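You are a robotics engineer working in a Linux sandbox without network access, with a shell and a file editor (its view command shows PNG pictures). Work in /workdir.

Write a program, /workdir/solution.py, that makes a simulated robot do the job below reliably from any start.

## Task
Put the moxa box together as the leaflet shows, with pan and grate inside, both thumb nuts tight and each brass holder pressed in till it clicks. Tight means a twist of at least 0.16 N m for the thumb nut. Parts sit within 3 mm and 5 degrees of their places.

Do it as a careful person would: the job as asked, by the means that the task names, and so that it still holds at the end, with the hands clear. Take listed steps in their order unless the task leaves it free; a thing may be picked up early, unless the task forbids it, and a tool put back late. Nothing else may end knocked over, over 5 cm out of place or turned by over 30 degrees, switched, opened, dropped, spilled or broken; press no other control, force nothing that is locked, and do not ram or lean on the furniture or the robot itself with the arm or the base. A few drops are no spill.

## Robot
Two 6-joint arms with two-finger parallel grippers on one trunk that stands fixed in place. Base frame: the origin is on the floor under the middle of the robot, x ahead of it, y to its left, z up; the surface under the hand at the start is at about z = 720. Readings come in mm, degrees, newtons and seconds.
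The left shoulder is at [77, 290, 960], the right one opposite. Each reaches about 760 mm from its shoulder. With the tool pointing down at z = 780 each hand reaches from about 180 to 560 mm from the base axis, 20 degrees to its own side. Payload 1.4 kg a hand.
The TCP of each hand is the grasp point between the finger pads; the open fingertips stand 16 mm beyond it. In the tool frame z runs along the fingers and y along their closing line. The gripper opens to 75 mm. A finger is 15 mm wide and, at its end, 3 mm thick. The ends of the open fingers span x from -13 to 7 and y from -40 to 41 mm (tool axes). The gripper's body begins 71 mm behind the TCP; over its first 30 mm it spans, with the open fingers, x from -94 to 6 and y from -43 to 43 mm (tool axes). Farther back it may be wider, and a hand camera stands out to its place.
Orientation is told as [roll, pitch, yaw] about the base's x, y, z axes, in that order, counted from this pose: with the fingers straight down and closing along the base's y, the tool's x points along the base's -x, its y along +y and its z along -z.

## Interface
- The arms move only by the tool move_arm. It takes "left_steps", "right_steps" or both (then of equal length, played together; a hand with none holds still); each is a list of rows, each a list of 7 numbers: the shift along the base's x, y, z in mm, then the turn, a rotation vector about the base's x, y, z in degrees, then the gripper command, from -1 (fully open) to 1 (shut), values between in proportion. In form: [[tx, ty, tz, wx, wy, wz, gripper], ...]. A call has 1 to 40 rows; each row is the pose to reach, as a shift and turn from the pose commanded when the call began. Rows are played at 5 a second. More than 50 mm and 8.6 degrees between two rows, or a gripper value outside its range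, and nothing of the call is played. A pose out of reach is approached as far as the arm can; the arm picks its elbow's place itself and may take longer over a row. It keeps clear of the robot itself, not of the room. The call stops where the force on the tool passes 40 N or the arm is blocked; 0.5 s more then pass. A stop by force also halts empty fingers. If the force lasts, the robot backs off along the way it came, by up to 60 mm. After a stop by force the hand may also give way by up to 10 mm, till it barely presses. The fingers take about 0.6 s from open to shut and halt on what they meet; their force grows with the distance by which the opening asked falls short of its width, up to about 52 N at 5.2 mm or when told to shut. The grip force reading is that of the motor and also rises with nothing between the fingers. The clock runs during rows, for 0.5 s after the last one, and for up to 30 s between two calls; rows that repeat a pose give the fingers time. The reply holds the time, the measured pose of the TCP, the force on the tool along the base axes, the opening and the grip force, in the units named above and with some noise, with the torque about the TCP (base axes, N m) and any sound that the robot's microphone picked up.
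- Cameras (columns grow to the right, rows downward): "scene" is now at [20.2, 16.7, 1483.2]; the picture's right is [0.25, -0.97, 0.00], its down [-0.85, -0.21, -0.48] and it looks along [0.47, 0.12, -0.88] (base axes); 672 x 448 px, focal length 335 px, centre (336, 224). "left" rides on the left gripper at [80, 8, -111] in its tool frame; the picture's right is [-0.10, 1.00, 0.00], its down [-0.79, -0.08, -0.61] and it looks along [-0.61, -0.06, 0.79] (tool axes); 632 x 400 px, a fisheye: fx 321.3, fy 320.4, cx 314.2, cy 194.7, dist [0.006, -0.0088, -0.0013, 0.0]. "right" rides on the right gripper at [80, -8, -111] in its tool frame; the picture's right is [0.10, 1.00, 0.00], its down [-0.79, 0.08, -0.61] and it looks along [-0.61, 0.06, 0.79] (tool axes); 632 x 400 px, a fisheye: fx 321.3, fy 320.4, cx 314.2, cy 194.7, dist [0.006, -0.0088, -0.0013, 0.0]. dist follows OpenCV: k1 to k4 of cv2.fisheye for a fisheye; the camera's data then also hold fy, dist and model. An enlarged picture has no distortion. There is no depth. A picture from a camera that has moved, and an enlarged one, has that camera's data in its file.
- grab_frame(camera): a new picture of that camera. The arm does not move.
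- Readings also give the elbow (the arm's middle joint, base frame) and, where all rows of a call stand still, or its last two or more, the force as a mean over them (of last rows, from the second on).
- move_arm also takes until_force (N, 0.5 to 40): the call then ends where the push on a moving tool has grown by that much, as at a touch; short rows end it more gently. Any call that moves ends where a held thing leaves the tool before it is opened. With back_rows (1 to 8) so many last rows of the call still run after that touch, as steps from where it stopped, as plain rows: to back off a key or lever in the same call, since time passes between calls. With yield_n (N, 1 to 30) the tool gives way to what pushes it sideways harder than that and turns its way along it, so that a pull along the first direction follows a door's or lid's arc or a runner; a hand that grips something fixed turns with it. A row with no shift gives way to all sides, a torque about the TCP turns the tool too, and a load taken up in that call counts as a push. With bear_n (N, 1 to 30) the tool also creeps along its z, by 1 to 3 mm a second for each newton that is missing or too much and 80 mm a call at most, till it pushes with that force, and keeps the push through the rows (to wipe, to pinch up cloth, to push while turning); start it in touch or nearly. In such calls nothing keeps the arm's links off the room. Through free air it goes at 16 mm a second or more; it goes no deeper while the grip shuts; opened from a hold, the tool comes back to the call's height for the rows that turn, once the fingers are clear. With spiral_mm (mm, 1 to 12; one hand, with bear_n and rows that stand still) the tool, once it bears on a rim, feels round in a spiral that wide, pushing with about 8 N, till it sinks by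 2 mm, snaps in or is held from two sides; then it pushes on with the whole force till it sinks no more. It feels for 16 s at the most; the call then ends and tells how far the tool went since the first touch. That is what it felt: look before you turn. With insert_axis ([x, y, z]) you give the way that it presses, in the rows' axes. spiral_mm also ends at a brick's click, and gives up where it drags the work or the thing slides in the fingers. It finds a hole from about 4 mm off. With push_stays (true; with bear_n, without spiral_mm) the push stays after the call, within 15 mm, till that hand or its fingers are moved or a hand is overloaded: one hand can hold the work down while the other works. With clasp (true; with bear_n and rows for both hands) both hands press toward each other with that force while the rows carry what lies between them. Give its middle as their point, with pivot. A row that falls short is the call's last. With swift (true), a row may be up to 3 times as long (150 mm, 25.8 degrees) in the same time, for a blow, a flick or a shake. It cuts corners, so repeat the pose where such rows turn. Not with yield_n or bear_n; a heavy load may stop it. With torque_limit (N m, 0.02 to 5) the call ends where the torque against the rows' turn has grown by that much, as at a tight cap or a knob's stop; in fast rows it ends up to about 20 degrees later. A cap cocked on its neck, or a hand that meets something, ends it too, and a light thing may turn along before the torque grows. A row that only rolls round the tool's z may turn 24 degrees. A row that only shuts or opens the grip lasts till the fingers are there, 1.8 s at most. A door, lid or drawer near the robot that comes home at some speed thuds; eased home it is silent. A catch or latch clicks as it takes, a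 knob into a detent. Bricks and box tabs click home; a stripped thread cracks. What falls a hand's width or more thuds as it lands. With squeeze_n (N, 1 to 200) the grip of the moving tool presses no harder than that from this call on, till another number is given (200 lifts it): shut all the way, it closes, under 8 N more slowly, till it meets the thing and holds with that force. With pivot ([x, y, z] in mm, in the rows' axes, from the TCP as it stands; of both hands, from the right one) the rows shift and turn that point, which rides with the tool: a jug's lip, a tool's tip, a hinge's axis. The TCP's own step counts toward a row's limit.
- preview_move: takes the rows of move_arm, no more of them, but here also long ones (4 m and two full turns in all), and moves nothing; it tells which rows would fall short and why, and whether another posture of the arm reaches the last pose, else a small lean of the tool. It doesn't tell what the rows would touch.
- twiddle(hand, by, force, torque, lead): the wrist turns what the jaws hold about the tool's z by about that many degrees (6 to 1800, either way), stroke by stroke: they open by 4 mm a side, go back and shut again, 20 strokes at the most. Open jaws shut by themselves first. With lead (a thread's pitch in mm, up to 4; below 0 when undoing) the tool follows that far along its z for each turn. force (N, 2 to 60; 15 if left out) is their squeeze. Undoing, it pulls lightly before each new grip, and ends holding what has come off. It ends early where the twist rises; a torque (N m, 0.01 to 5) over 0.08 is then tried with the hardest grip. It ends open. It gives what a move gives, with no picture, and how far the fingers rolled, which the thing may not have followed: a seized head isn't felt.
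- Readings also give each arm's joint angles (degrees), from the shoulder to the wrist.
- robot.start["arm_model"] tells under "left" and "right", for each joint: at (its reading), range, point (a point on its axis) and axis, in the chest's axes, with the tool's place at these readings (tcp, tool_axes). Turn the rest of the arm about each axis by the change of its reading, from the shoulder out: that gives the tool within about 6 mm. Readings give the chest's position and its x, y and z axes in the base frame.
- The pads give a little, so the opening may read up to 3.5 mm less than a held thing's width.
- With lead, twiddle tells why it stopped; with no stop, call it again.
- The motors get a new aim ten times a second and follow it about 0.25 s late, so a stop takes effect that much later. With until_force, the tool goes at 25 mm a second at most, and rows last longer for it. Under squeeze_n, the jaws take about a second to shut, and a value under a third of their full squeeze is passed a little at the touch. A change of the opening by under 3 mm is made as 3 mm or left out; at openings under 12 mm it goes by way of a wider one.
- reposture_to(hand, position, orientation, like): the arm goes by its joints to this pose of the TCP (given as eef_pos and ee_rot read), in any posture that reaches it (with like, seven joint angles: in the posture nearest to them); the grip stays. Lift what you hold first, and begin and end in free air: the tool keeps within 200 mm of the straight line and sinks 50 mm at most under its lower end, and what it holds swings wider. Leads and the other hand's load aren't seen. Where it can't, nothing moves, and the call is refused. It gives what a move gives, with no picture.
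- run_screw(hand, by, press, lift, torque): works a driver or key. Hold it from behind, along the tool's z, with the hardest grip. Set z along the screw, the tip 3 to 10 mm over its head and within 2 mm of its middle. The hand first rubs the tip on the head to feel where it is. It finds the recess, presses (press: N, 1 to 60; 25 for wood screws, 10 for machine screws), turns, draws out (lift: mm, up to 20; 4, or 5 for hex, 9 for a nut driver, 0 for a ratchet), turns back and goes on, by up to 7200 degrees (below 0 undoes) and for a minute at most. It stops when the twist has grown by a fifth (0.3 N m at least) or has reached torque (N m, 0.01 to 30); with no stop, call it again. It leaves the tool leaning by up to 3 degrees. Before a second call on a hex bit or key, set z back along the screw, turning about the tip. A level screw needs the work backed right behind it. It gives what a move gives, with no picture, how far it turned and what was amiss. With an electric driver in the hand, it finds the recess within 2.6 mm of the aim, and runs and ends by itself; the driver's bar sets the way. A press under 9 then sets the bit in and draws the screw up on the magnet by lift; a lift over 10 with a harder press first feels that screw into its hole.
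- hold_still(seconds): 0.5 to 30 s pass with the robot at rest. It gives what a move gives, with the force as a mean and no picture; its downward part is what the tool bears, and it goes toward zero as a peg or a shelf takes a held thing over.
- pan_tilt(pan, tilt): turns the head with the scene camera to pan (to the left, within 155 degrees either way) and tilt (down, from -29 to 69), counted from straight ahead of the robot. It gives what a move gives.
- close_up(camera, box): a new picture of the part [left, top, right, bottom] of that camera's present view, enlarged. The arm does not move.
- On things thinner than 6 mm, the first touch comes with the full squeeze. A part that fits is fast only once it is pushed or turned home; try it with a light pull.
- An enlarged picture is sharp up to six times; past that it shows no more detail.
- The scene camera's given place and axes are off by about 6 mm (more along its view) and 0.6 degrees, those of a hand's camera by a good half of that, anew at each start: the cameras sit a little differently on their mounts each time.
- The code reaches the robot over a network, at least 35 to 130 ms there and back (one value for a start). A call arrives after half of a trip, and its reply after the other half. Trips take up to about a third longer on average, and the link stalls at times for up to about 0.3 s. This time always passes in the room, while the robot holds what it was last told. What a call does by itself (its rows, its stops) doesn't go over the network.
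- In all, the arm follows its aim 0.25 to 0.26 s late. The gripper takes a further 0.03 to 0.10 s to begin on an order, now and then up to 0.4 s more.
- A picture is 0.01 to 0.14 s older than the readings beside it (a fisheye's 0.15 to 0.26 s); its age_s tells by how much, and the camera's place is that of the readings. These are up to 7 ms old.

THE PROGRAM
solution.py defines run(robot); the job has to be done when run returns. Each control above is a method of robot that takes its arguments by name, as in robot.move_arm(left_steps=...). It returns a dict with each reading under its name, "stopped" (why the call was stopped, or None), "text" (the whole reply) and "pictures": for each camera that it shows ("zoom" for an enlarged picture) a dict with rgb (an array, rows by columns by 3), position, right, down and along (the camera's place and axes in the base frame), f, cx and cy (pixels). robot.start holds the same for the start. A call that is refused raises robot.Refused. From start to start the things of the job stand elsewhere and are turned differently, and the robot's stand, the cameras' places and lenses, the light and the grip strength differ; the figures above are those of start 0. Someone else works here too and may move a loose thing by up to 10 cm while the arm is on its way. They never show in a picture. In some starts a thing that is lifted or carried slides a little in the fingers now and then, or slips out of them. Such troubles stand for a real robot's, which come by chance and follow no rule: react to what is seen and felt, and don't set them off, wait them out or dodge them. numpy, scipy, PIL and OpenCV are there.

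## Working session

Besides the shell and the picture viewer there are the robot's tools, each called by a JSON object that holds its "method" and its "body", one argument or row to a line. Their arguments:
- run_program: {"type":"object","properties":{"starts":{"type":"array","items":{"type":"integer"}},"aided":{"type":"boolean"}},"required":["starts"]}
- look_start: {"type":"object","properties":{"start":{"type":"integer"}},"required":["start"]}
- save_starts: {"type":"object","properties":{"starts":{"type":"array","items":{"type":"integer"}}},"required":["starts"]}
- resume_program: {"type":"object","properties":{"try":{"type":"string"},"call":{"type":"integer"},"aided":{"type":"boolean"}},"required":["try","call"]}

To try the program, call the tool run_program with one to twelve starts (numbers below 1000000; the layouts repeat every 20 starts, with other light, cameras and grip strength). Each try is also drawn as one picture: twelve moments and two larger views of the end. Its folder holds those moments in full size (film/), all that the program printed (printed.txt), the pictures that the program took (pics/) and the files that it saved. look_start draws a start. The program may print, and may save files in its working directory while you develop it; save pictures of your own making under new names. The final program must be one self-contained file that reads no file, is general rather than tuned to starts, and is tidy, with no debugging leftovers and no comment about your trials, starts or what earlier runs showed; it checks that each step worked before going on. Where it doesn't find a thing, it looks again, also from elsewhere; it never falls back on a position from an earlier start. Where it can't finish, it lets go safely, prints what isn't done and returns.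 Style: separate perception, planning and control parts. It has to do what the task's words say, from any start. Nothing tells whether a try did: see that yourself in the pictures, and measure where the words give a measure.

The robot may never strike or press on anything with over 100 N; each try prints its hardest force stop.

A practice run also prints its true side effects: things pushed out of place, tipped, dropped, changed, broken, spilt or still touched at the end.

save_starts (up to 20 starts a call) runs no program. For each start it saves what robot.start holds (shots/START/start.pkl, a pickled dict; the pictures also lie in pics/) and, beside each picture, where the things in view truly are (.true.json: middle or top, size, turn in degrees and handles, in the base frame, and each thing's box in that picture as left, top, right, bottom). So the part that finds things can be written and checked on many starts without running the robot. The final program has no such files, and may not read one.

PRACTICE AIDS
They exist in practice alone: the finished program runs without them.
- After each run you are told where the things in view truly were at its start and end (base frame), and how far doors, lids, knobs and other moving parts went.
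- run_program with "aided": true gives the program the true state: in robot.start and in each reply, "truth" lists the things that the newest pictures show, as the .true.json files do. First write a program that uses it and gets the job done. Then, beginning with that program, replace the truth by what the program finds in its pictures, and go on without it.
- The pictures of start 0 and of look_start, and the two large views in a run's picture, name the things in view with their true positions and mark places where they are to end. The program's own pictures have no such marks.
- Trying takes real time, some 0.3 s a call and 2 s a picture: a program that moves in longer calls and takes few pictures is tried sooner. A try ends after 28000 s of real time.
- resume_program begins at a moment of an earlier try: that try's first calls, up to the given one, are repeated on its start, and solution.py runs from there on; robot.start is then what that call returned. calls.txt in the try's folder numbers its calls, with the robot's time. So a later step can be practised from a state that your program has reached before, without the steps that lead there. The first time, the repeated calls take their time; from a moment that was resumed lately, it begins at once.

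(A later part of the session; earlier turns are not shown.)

{"method": "run_program", "body": {
  "starts": [16,1,0,4],
  "aided": true
}}

```text
start 16: the program ran to its end; ended at 2476 s after 1166 calls; force stops 0; side effects: none; picture: runs/023_start16/film.png
truly, at the start (base frame, mm): ash pan middle [388.0, 390.0, 743.0], turned -90.0 degrees; ember grate middle [393.0, 550.0, 743.0], turned -90.0 degrees; moxa box lid middle [543.0, 450.0, 752.0], turned -90.0 degrees; moxa stick middle [478.0, -5.0, 779.0], turned -90.0 degrees; moxa stick middle [478.0, -68.0, 779.0], turned -90.0 degrees; moxa stick middle [478.0, -131.0, 779.0], turned -90.0 degrees; moxa stick middle [478.0, -194.0, 779.0], turned -90.0 degrees; thumb nut middle [385.0, 210.0, 743.0], turned 108.0 degrees; thumb nut middle [290.0, 246.0, 729.0], turned 116.0 degrees; brass holder middle [567.0, -186.0, 750.0], turned 43.0 degrees; brass holder middle [440.0, -81.0, 750.0], turned -90.0 degrees; brass holder middle [532.0, 18.0, 750.0], turned -96.0 degrees; brass holder middle [346.0, -204.0, 750.0], turned -35.0 degrees; moxa box work board middle [488.0, 200.0, 736.0], turned -90.0 degrees; moxa box middle [568.0, 200.0, 775.0], turned -90.0 degrees
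truly, at the end (base frame, mm): ash pan middle [567.0, 201.0, 751.0], turned -89.0 degrees; ember grate middle [566.0, 202.0, 771.0], turned -90.0 degrees; moxa box lid middle [566.0, 202.0, 812.0], turned -90.0 degrees; moxa stick middle [599.0, 162.0, 835.0], turned -71.0 degrees; moxa stick middle [282.0, -126.0, 729.0], turned 78.0 degrees; moxa stick middle [446.0, -94.0, 753.0], turned 171.0 degrees; moxa stick middle [439.0, -168.0, 753.0], turned -134.0 degrees; thumb nut middle [567.0, 280.0, 813.0], turned 105.0 degrees; thumb nut middle [567.0, 122.0, 813.0], turned 49.0 degrees; brass holder middle [533.0, 162.0, 802.0], turned 23.0 degrees; brass holder middle [599.0, 162.0, 802.0], turned -84.0 degrees; brass holder middle [599.0, 242.0, 802.0], turned -112.0 degrees; brass holder middle [533.0, 242.0, 802.0], turned 21.0 degrees; moxa box work board middle [488.0, 200.0, 736.0], turned -90.0 degrees
e "/workdir/dev/lib.py", line 2129, in withdraw
    let_go(arm, arm.width if arm.opening < 1 else arm.opening - 2 * RELEASE_GAP, 55)
    ~~~~~~^^^^^^^^^^^^^^^^^^^^^^^^^^^^^^^^^^^^^^^^^^^^^^^^^^^^^^^^^^^^^^^^^^^^^^^^^^
  File "/workdir/dev/lib.py", line 1913, in let_go
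    arm.rise(rise)
    ~~~~~~~~^^^^^^
  File "/workdir/dev/lib.py", line 1749, in rise
    self.run(self.through(path[:1])[:-1] + path)
    ~~~~~~~~^^^^^^^^^^^^^^^^^^^^^^^^^^^^^^^^^^^^
  File "/workdir/dev/lib.py", line 1706, in run
    stopped = self.play(path, opening, **options)
  File "/workdir/dev/lib.py", line 1695, in play
    self.read(self.robot.move_arm(**{self.side + "_steps": rows}, **options))
              ~~~~~~~~~~~~~~~~~~~^^^^^^^^^^^^^^^^^^^^^^^^^^^^^^^^^^^^^^^^^^^
  File "/workdir/dev/harness.py", line 11, in g
    r=f(**k);s.n+=1;s.t=r.get('time',s.t)
           ~~~~~~~~~~~~^^
Refused: row 9 steps farther than a row can; nothing moved

start 1: the program ran to its end; ended at 1226 s after 640 calls; force stops 0; side effects: none; picture: runs/023_start1/film.png
truly, at the start (base frame, mm): ash pan middle [388.0, 340.0, 743.0], turned -90.0 degrees; ember grate middle [393.0, 500.0, 743.0], turned -90.0 degrees; moxa box lid middle [543.0, 400.0, 752.0], turned -90.0 degrees; moxa stick middle [478.0, -55.0, 779.0], turned -90.0 degrees; moxa stick middle [478.0, -118.0, 779.0], turned -90.0 degrees; moxa stick middle [478.0, -181.0, 779.0], turned -90.0 degrees; moxa stick middle [478.0, -244.0, 779.0], turned -90.0 degrees; thumb nut middle [309.0, 262.0, 729.0], turned -103.0 degrees; thumb nut middle [440.0, 154.0, 743.0], turned 19.0 degrees; brass holder middle [297.0, 36.0, 734.0], turned -64.0 degrees; brass holder middle [575.0, 27.0, 750.0], turned -11.0 degrees; brass holder middle [575.0, -164.0, 750.0], turned -95.0 degrees; brass holder middle [343.0, -309.0, 734.0], turned 145.0 degrees; moxa box work board middle [488.0, 150.0, 736.0], turned -90.0 degrees; moxa box middle [568.0, 150.0, 775.0], turned -90.0 degrees
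truly, at the end (base frame, mm): ash pan middle [569.0, 150.0, 751.0], turned -91.0 degrees; ember grate middle [568.0, 150.0, 771.0], turned -90.0 degrees; moxa box lid middle [567.0, 151.0, 812.0], turned -90.0 degrees; moxa stick middle [478.0, -55.0, 779.0], turned -90.0 degrees; moxa stick middle [478.0, -118.0, 779.0], turned -90.0 degrees; moxa stick middle [478.0, -181.0, 779.0], turned -90.0 degrees; moxa stick middle [478.0, -244.0, 779.0], turned -90.0 degrees; thumb nut middle [569.0, 229.0, 813.0], turned -119.0 degrees; thumb nut middle [567.0, 71.0, 813.0], turned -9.0 degrees; brass holder middle [297.0, 36.0, 734.0], turned -64.0 degrees; brass holder middle [599.0, 111.0, 802.0], turned -23.0 degrees; brass holder middle [600.0, 191.0, 802.0], turned -81.0 degrees; brass holder middle [534.0, 192.0, 802.0], turned -113.0 degrees
186] MISHAP no brass holder is found where a hand can take it
[591 t1186] survey 5 []
[591 t1186] PLAN None
[591 t1186] MISHAP no brass holder is found where a hand can take it
[598 t1186] survey 5 []
[598 t1186] PLAN None
[598 t1186] MISHAP no brass holder is found where a hand can take it
[605 t1186] survey 5 []
[605 t1186] PLAN None
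[605 t1186] MISHAP no brass holder is found where a hand can take it
[612 t1186] survey 5 []
[612 t1186] PLAN None
[612 t1186] MISHAP no brass holder is found where a hand can take it
[619 t1186] survey 5 []
[619 t1186] PLAN None
[619 t1186] MISHAP no brass holder is found where a hand can take it
[626 t1186] survey 5 []
[626 t1186] PLAN None
[626 t1186] MISHAP no brass holder is found where a hand can take it
[633 t1186] survey 5 []
[633 t1186] PLAN None
[633 t1186] MISHAP no brass holder is found where a hand can take it
[640 t1186] survey 5 []
[640 t1186] PLAN None
[640 t1186] MISHAP no brass holder is found where a hand can take it
[640 t1186] GAVE UP brass holder
[640 t1186] CHECKPOINT 8
[640 t1186] RESULT [1, 1, 1, 1, 1, 1, 1, 1, 0, 0, 0, 0, 0]

start 0: the program ran to its end; ended at 596 s after 382 calls; force stops 0; side effects: none; picture: runs/023_start0/film.png
truly, at the start (base frame, mm): ash pan middle [388.0, 340.0, 743.0], turned -90.0 degrees; ember grate middle [393.0, 500.0, 743.0], turned -90.0 degrees; moxa box lid middle [543.0, 400.0, 752.0], turned -90.0 degrees; moxa stick middle [478.0, -55.0, 779.0], turned -90.0 degrees; moxa stick middle [478.0, -118.0, 779.0], turned -90.0 degrees; moxa stick middle [478.0, -181.0, 779.0], turned -90.0 degrees; moxa stick middle [478.0, -244.0, 779.0], turned -90.0 degrees; thumb nut middle [419.0, 130.0, 743.0], turned -149.0 degrees; thumb nut middle [319.0, 183.0, 732.0], turned 91.0 degrees; brass holder middle [591.0, -44.0, 750.0], turned -35.0 degrees; brass holder middle [458.0, 60.0, 750.0], turned -62.0 degrees; brass holder middle [299.0, -14.0, 734.0], turned -72.0 degrees; brass holder middle [358.0, -338.0, 736.0], turned 113.0 degrees; moxa box work board middle [488.0,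 150.0, 736.0], turned -90.0 degrees; moxa box middle [568.0, 150.0, 775.0], turned -90.0 degrees
truly, at the end (base frame, mm): ember grate middle [567.0, 149.0, 771.0], turned -91.0 degrees; moxa box lid middle [566.0, 151.0, 812.0], turned -91.0 degrees; moxa stick middle [478.0, -55.0, 779.0], turned -90.0 degrees; moxa stick middle [478.0, -118.0, 779.0], turned -90.0 degrees; moxa stick middle [478.0, -181.0, 779.0], turned -90.0 degrees; moxa stick middle [478.0, -244.0, 779.0], turned -90.0 degrees; thumb nut middle [567.0, 71.0, 813.0], turned 179.0 degrees; thumb nut middle [319.0, 183.0, 732.0], turned 91.0 degrees; brass holder middle [591.0, -44.0, 750.0], turned -35.0 degrees; brass holder middle [458.0, 60.0, 750.0], turned -62.0 degrees; brass holder middle [299.0, -14.0, 734.0], turned -72.0 degrees; brass holder middle [358.0, -338.0, 736.0], turned 113.0 degrees
ake it
[326 t568] survey 9 []
[326 t568] PLAN None
[326 t568] MISHAP no thumb nut is found where a hand can take it
[333 t568] survey 9 []
[333 t568] PLAN None
[333 t568] MISHAP no thumb nut is found where a hand can take it
[340 t568] survey 9 []
[340 t568] PLAN None
[340 t568] MISHAP no thumb nut is found where a hand can take it
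[347 t568] survey 9 []
[347 t568] PLAN None
[347 t568] MISHAP no thumb nut is found where a hand can take it
[354 t568] survey 9 []
[354 t568] PLAN None
[354 t568] MISHAP no thumb nut is found where a hand can take it
[361 t568] survey 9 []
[361 t568] PLAN None
[361 t568] MISHAP no thumb nut is found where a hand can take it
[368 t568] survey 9 []
[368 t568] PLAN None
[368 t568] MISHAP no thumb nut is found where a hand can take it
[375 t568] survey 9 []
[375 t568] PLAN None
[375 t568] MISHAP no thumb nut is found where a hand can take it
[382 t568] survey 9 []
[382 t568] PLAN None
[382 t568] MISHAP no thumb nut is found where a hand can take it
[382 t568] GAVE UP thumb nut
[382 t568] CHECKPOINT 4
[382 t568] RESULT [1, 1, 1, 1, 0, 0, 0, 0, 0, 0, 0, 0, 0]

start 4: the program ran to its end; ended at 1490 s after 716 calls; force stops 0; side effects: none; picture: runs/023_start4/film.png
truly, at the start (base frame, mm): ash pan middle [388.0, 240.0, 743.0], turned -90.0 degrees; ember grate middle [393.0, 400.0, 743.0], turned -90.0 degrees; moxa box lid middle [543.0, 300.0, 752.0], turned -90.0 degrees; moxa stick middle [478.0, -155.0, 779.0], turned -90.0 degrees; moxa stick middle [478.0, -218.0, 779.0], turned -90.0 degrees; moxa stick middle [478.0, -281.0, 779.0], turned -90.0 degrees; moxa stick middle [478.0, -344.0, 779.0], turned -90.0 degrees; thumb nut middle [432.0, 63.0, 743.0], turned 109.0 degrees; thumb nut middle [362.0, 12.0, 743.0], turned -115.0 degrees; brass holder middle [378.0, -279.0, 750.0], turned 115.0 degrees; brass holder middle [261.0, -279.0, 736.0], turned 50.0 degrees; brass holder middle [534.0, -243.0, 750.0], turned 175.0 degrees; brass holder middle [348.0, -375.0, 750.0], turned 64.0 degrees; moxa box work board middle [488.0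, 50.0, 736.0], turned -90.0 degrees; moxa box middle [568.0, 50.0, 775.0], turned -90.0 degrees
truly, at the end (base frame, mm): moxa box lid middle [569.0, 52.0, 812.0], turned -90.0 degrees; moxa stick middle [602.0, 11.0, 835.0], turned -78.0 degrees; moxa stick middle [603.0, 91.0, 835.0], turned -60.0 degrees; moxa stick middle [536.0, 91.0, 835.0], turned -49.0 degrees; moxa stick middle [536.0, 11.0, 835.0], turned -56.0 degrees; thumb nut middle [568.0, 129.0, 813.0], turned 106.0 degrees; thumb nut middle [568.0, -29.0, 813.0], turned -148.0 degrees; brass holder middle [602.0, 11.0, 802.0], turned 142.0 degrees; brass holder middle [536.0, 12.0, 802.0], turned -142.0 degrees; brass holder middle [602.0, 91.0, 802.0], turned -129.0 degrees; brass holder middle [536.0, 92.0, 802.0], turned 68.0 degrees
352.] t0 g0.1 pick az-4 ln30 c0.0+0.3 -> seat az30 ln30 c0.0+0.5 bend49
[697 t1453] pose True rest [ 0.4  0.6 -0. ] [-0.03  0.01 -0.07]
[698 t1453] find moxa stick OK m0.80 n194 moved [-0.6  0.6  0.9] [-0.1 -0.4  0. ] err[-0.9  0.3  1.2] tilt 0.8/0 yaw -90.0/-90.0
[699 t1457] settle [ 0.3  0.2 -0.1] [-0.1  0.   0.2] lag [ 0.1  0.3  0.1 -0.2 -0.2 -0.1]
[704 t1469] pose True rest [-0.6  0.5 -1.3] [ 0.22 -0.33  0.43]
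[704 t1469] held moxa stick OK m0.84 n76 moved [1.1 0.6 0.5] [-0.1 -0.2  0.1] err[ 0.3 -0.6 -1. ] tilt 0.1/1 yaw -55.3/-56.0
[705 t1469] held moxa stick OK m0.84 n174 moved [-0.3 -0.1  0.4] [ 0.2 -0.2 -0. ] err[-0.1 -0.7 -0.6] tilt 0.2/1 yaw -55.3/-56.0
[706 t1473] settle [-0.2  0.   0.7] [ 0.  -0.2  0.1] lag [ 0.1 -0.3  0.1 -0.2 -0.2 -0.1]
[710 t1479] lower short 0.5
[714 t1485] pose True rest [-0.  -0.6 -1. ] [ 0.12 -0.36  0.17]
[715 t1485] seated moxa stick OK m0.84 n158 moved [-0.6  0.6  1.4] [ 0.1 -0.4 -0. ] err[-1.2 -0.6 -0.5] tilt 0.4/0 yaw -89.9/-56.0
[716 t1490] FILLED moxa stick
[716 t1490] CHECKPOINT 12
[716 t1490] RESULT [1, 1, 1, 1, 1, 1, 1, 1, 1, 1, 1, 1, 1]
```

```bash
cd /workdir; for d in runs/023*; do echo $d; grep -E 'MISHAP|FILLED|GAVE|CRASH|RESULT|FAIL|Error|pose False' $d/printed.txt | cut -c1-130 | tr '\n' ';' | cut -c1-2500; echo; done
```

```text
runs/023_start0
[70 t73] FILLED pan;[98 t121] FILLED grate;[125 t165] FILLED lid;[298 t568] FILLED thumb nut;[305 t568] MISHAP no thumb nut is found where a hand can take it;[312 t568] MISHAP no thumb nut is found where a hand can take it;[319 t568] MISHAP no thumb nut is found where a hand can take it;[326 t568] MISHAP no thumb nut is found where a hand can take it;[333 t568] MISHAP no thumb nut is found where a hand can take it;[340 t568] MISHAP no thumb nut is found where a hand can take it;[347 t568] MISHAP no thumb nut is found where a hand can take it;[354 t568] MISHAP no thumb nut is found where a hand can take it;[361 t568] MISHAP no thumb nut is found where a hand can take it;[368 t568] MISHAP no thumb nut is found where a hand can take it;[375 t568] MISHAP no thumb nut is found where a hand can take it;[382 t568] MISHAP no thumb nut is found where a hand can take it;[382 t568] GAVE UP thumb nut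;[382 t568] RESULT [1, 1, 1, 1, 0, 0, 0, 0, 0, 0, 0, 0, 0];

runs/023_start1
[69 t76] FILLED pan;[95 t119] FILLED grate;[121 t162] FILLED lid;[321 t625] FILLED thumb nut;[426 t945] FILLED thumb nut;[456 t996] FILLED brass holder;[514 t1098] FILLED brass holder;[556 t1186] FILLED brass holder;[563 t1186] MISHAP no brass holder is found where a hand can take it;[570 t1186] MISHAP no brass holder is found where a hand can take it;[577 t1186] MISHAP no brass holder is found where a hand can take it;[584 t1186] MISHAP no brass holder is found where a hand can take it;[591 t1186] MISHAP no brass holder is found where a hand can take it;[598 t1186] MISHAP no brass holder is found where a hand can take it;[605 t1186] MISHAP no brass holder is found where a hand can take it;[612 t1186] MISHAP no brass holder is found where a hand can take it;[619 t1186] MISHAP no brass holder is found where a hand can take it;[626 t1186] MISHAP no brass holder is found where a hand can take it;[633 t1186] MISHAP no brass holder is found where a hand can take it;[640 t1186] MISHAP no brass holder is found where a hand can take it;[640 t1186] GAVE UP brass holder;[640 t1186] RESULT [1, 1, 1, 1, 1, 1, 1, 1, 0, 0, 0, 0, 0];

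runs/023_start16
[66 t77] FILLED pan;[90 t119] FILLED grate;[113 t159] FILLED lid;[127 t180] held thumb nut FAIL m0.93 n18 moved [0.5 0.  0.6] [ 0.8 -1.4 -0.1] err[-0.4 -0.3  0.2] tilt 1.9/0 yaw -144.8/62.0;[244 t522] FILLED thumb nut;[367 t849] FILLED thumb nut;[396 t904] FILLED brass holder;[433 t974] FILLED brass holder;[503 t1118] FILLED brass holder;[570 t1258] FILLED brass holder;[597 t1300] MISHAP the moxa stick doesn't sit right;[609 t1317] MISHAP the moxa stick lies otherwise than it seemed;[627 t1348] held moxa stick FAIL m0.18 n74 moved [ 2.5 -1.  -0.8] [-2.4 -8.4  0.4] err[  1.6  -1.7 -27.1] tilt 8.8/0 yaw -87.0/-75;[628 t1348] held moxa stick FAIL m0.19 n145 moved [ 0.4 -0.1  2.9] [-1.8 -6.3 -0.2] err[  0.   -0.9 -23. ] tilt 6.6/0 yaw -87.8/-7;[636 t1364] MISHAP the moxa stick doesn't show in the hand;[676 t1443] held moxa stick FAIL m0.39 n70 moved [1.1 0.2 1. ] [-1.  -5.5  0.9] err[ 0.6 -2.1  0.3] tilt 8.3/9 yaw -57.8/-60.0;[677 t1443] held moxa stick FAIL m0.31 n130 moved [ 5.5 -2.  -1.5] [-1.9 -2.7 -0.4] err[ 4.9 -4.1 -2.5] tilt 6.1/9 yaw -59.3/-60.0;[685 t1462] MISHAP the moxa stick doesn't show in the hand;[728 t1547] held moxa stick FAIL m0.40 n75 moved [-0.1  0.  -0. ] [0.  0.1 0. ] err[-0.7 -3.3  2.2] tilt 7.6/7 yaw -65.4/-60.0;[736 t1566] MISHAP the moxa stick doesn't show in the hand;[753 t1588] pose False rest [ 0.4 -0.3  0.2] [0.15 0.1  0.06];[799 t1696] held moxa stick FAIL m0.40 n84 moved [ 0.7 -1.4 -1.8] [-0.9  2.5 -0.3] err[-4.1 -3.   2.5] tilt 2.2/2 yaw -60.5/-60.0;[838 t1792] MISHAP the moxa stick doesn't go in;[866 t1830] MISHAP the right arm was stopped: out of reach;[868 t1833] MISHAP the right arm was stopped: out of reach;[870 t1836] MISHAP the right arm was stopped: out of reach;[872 t1838] MISHAP the right arm was stopped: out of reach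;[936 t1970] held moxa stick FAIL m0.38 n53 moved [0.2 1.6 0.1] [ 3.1 -0.8  2.8] err[-1.7  1.9  0.9] tilt 174.6/7 yaw -41.9/-61.0;[936 t1970] held moxa stick FAIL m0.35 n51 moved [0.2 1.7 0.1] [ 3.  -0.6  0.7] err[-1.7  2.   0.9] tilt 174.8/7 yaw -43.9/-61.0;[945 t1994] MISHAP the moxa stick doesn't show in the hand;[1049 t2228] MISHAP the moxa stick doesn't go in;[1072 t2267] pose False rest [ 0.  0. -0.] [ 0. -0. -0.];[1089 t2309] pose False rest [ 0.  0. -0.] [ 0. -0. -0.];[1106 t2351] pose False rest [ 0.  0. -0.] [ 0. -0. -0.];[1123 t2393] pose False rest [ 0.  0. -0.] [ 0. -0. -0.];[1141 t2442] MISHAP the moxa stick doesn't go in;[1164 t2474] MISHAP the right arm was stopped: out of reach;[1165 t24

runs/023_start4
[75 t87] FILLED pan;[86 t93] MISHAP the grate lies otherwise than it seemed;[103 t114] MISHAP the grate isn't in the fingers as it should be;[135 t168] FILLED grate;[161 t213] FILLED lid;[289 t584] FILLED thumb nut;[334 t673] MISHAP the left fingers met something on their way down;[412 t952] FILLED thumb nut;[443 t1008] FILLED brass holder;[500 t1111] FILLED brass holder;[531 t1168] FILLED brass holder;[601 t1304] FILLED brass holder;[630 t1353] FILLED moxa stick;[660 t1406] FILLED moxa stick;[688 t1449] FILLED moxa stick;[716 t1490] FILLED moxa stick;[716 t1490] RESULT [1, 1, 1, 1, 1, 1, 1, 1, 1, 1, 1, 1, 1];
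```

```bash
cd /workdir && wc -l src/*.py && ls runs | tail -20
```

```text
    14 src/00_head.py
   344 src/10_geometry.py
   127 src/20_kit.py
   113 src/25_robot.py
   223 src/30_fit.py
   174 src/35_calibration.py
   236 src/40_survey.py
    47 src/45_inspect.py
   363 src/50_planning.py
   155 src/60_control.py
   195 src/65_skills.py
   175 src/70_job.py
  2166 total
010_start1
011_start1
012_start1
013_start1
014_start1
014_start4
015_start1
015_start4
016_start1
016_start16
017_start1
018_start1
019_start1
020_start1
021_start1
022_start1
023_start0
023_start1
023_start16
023_start4
```

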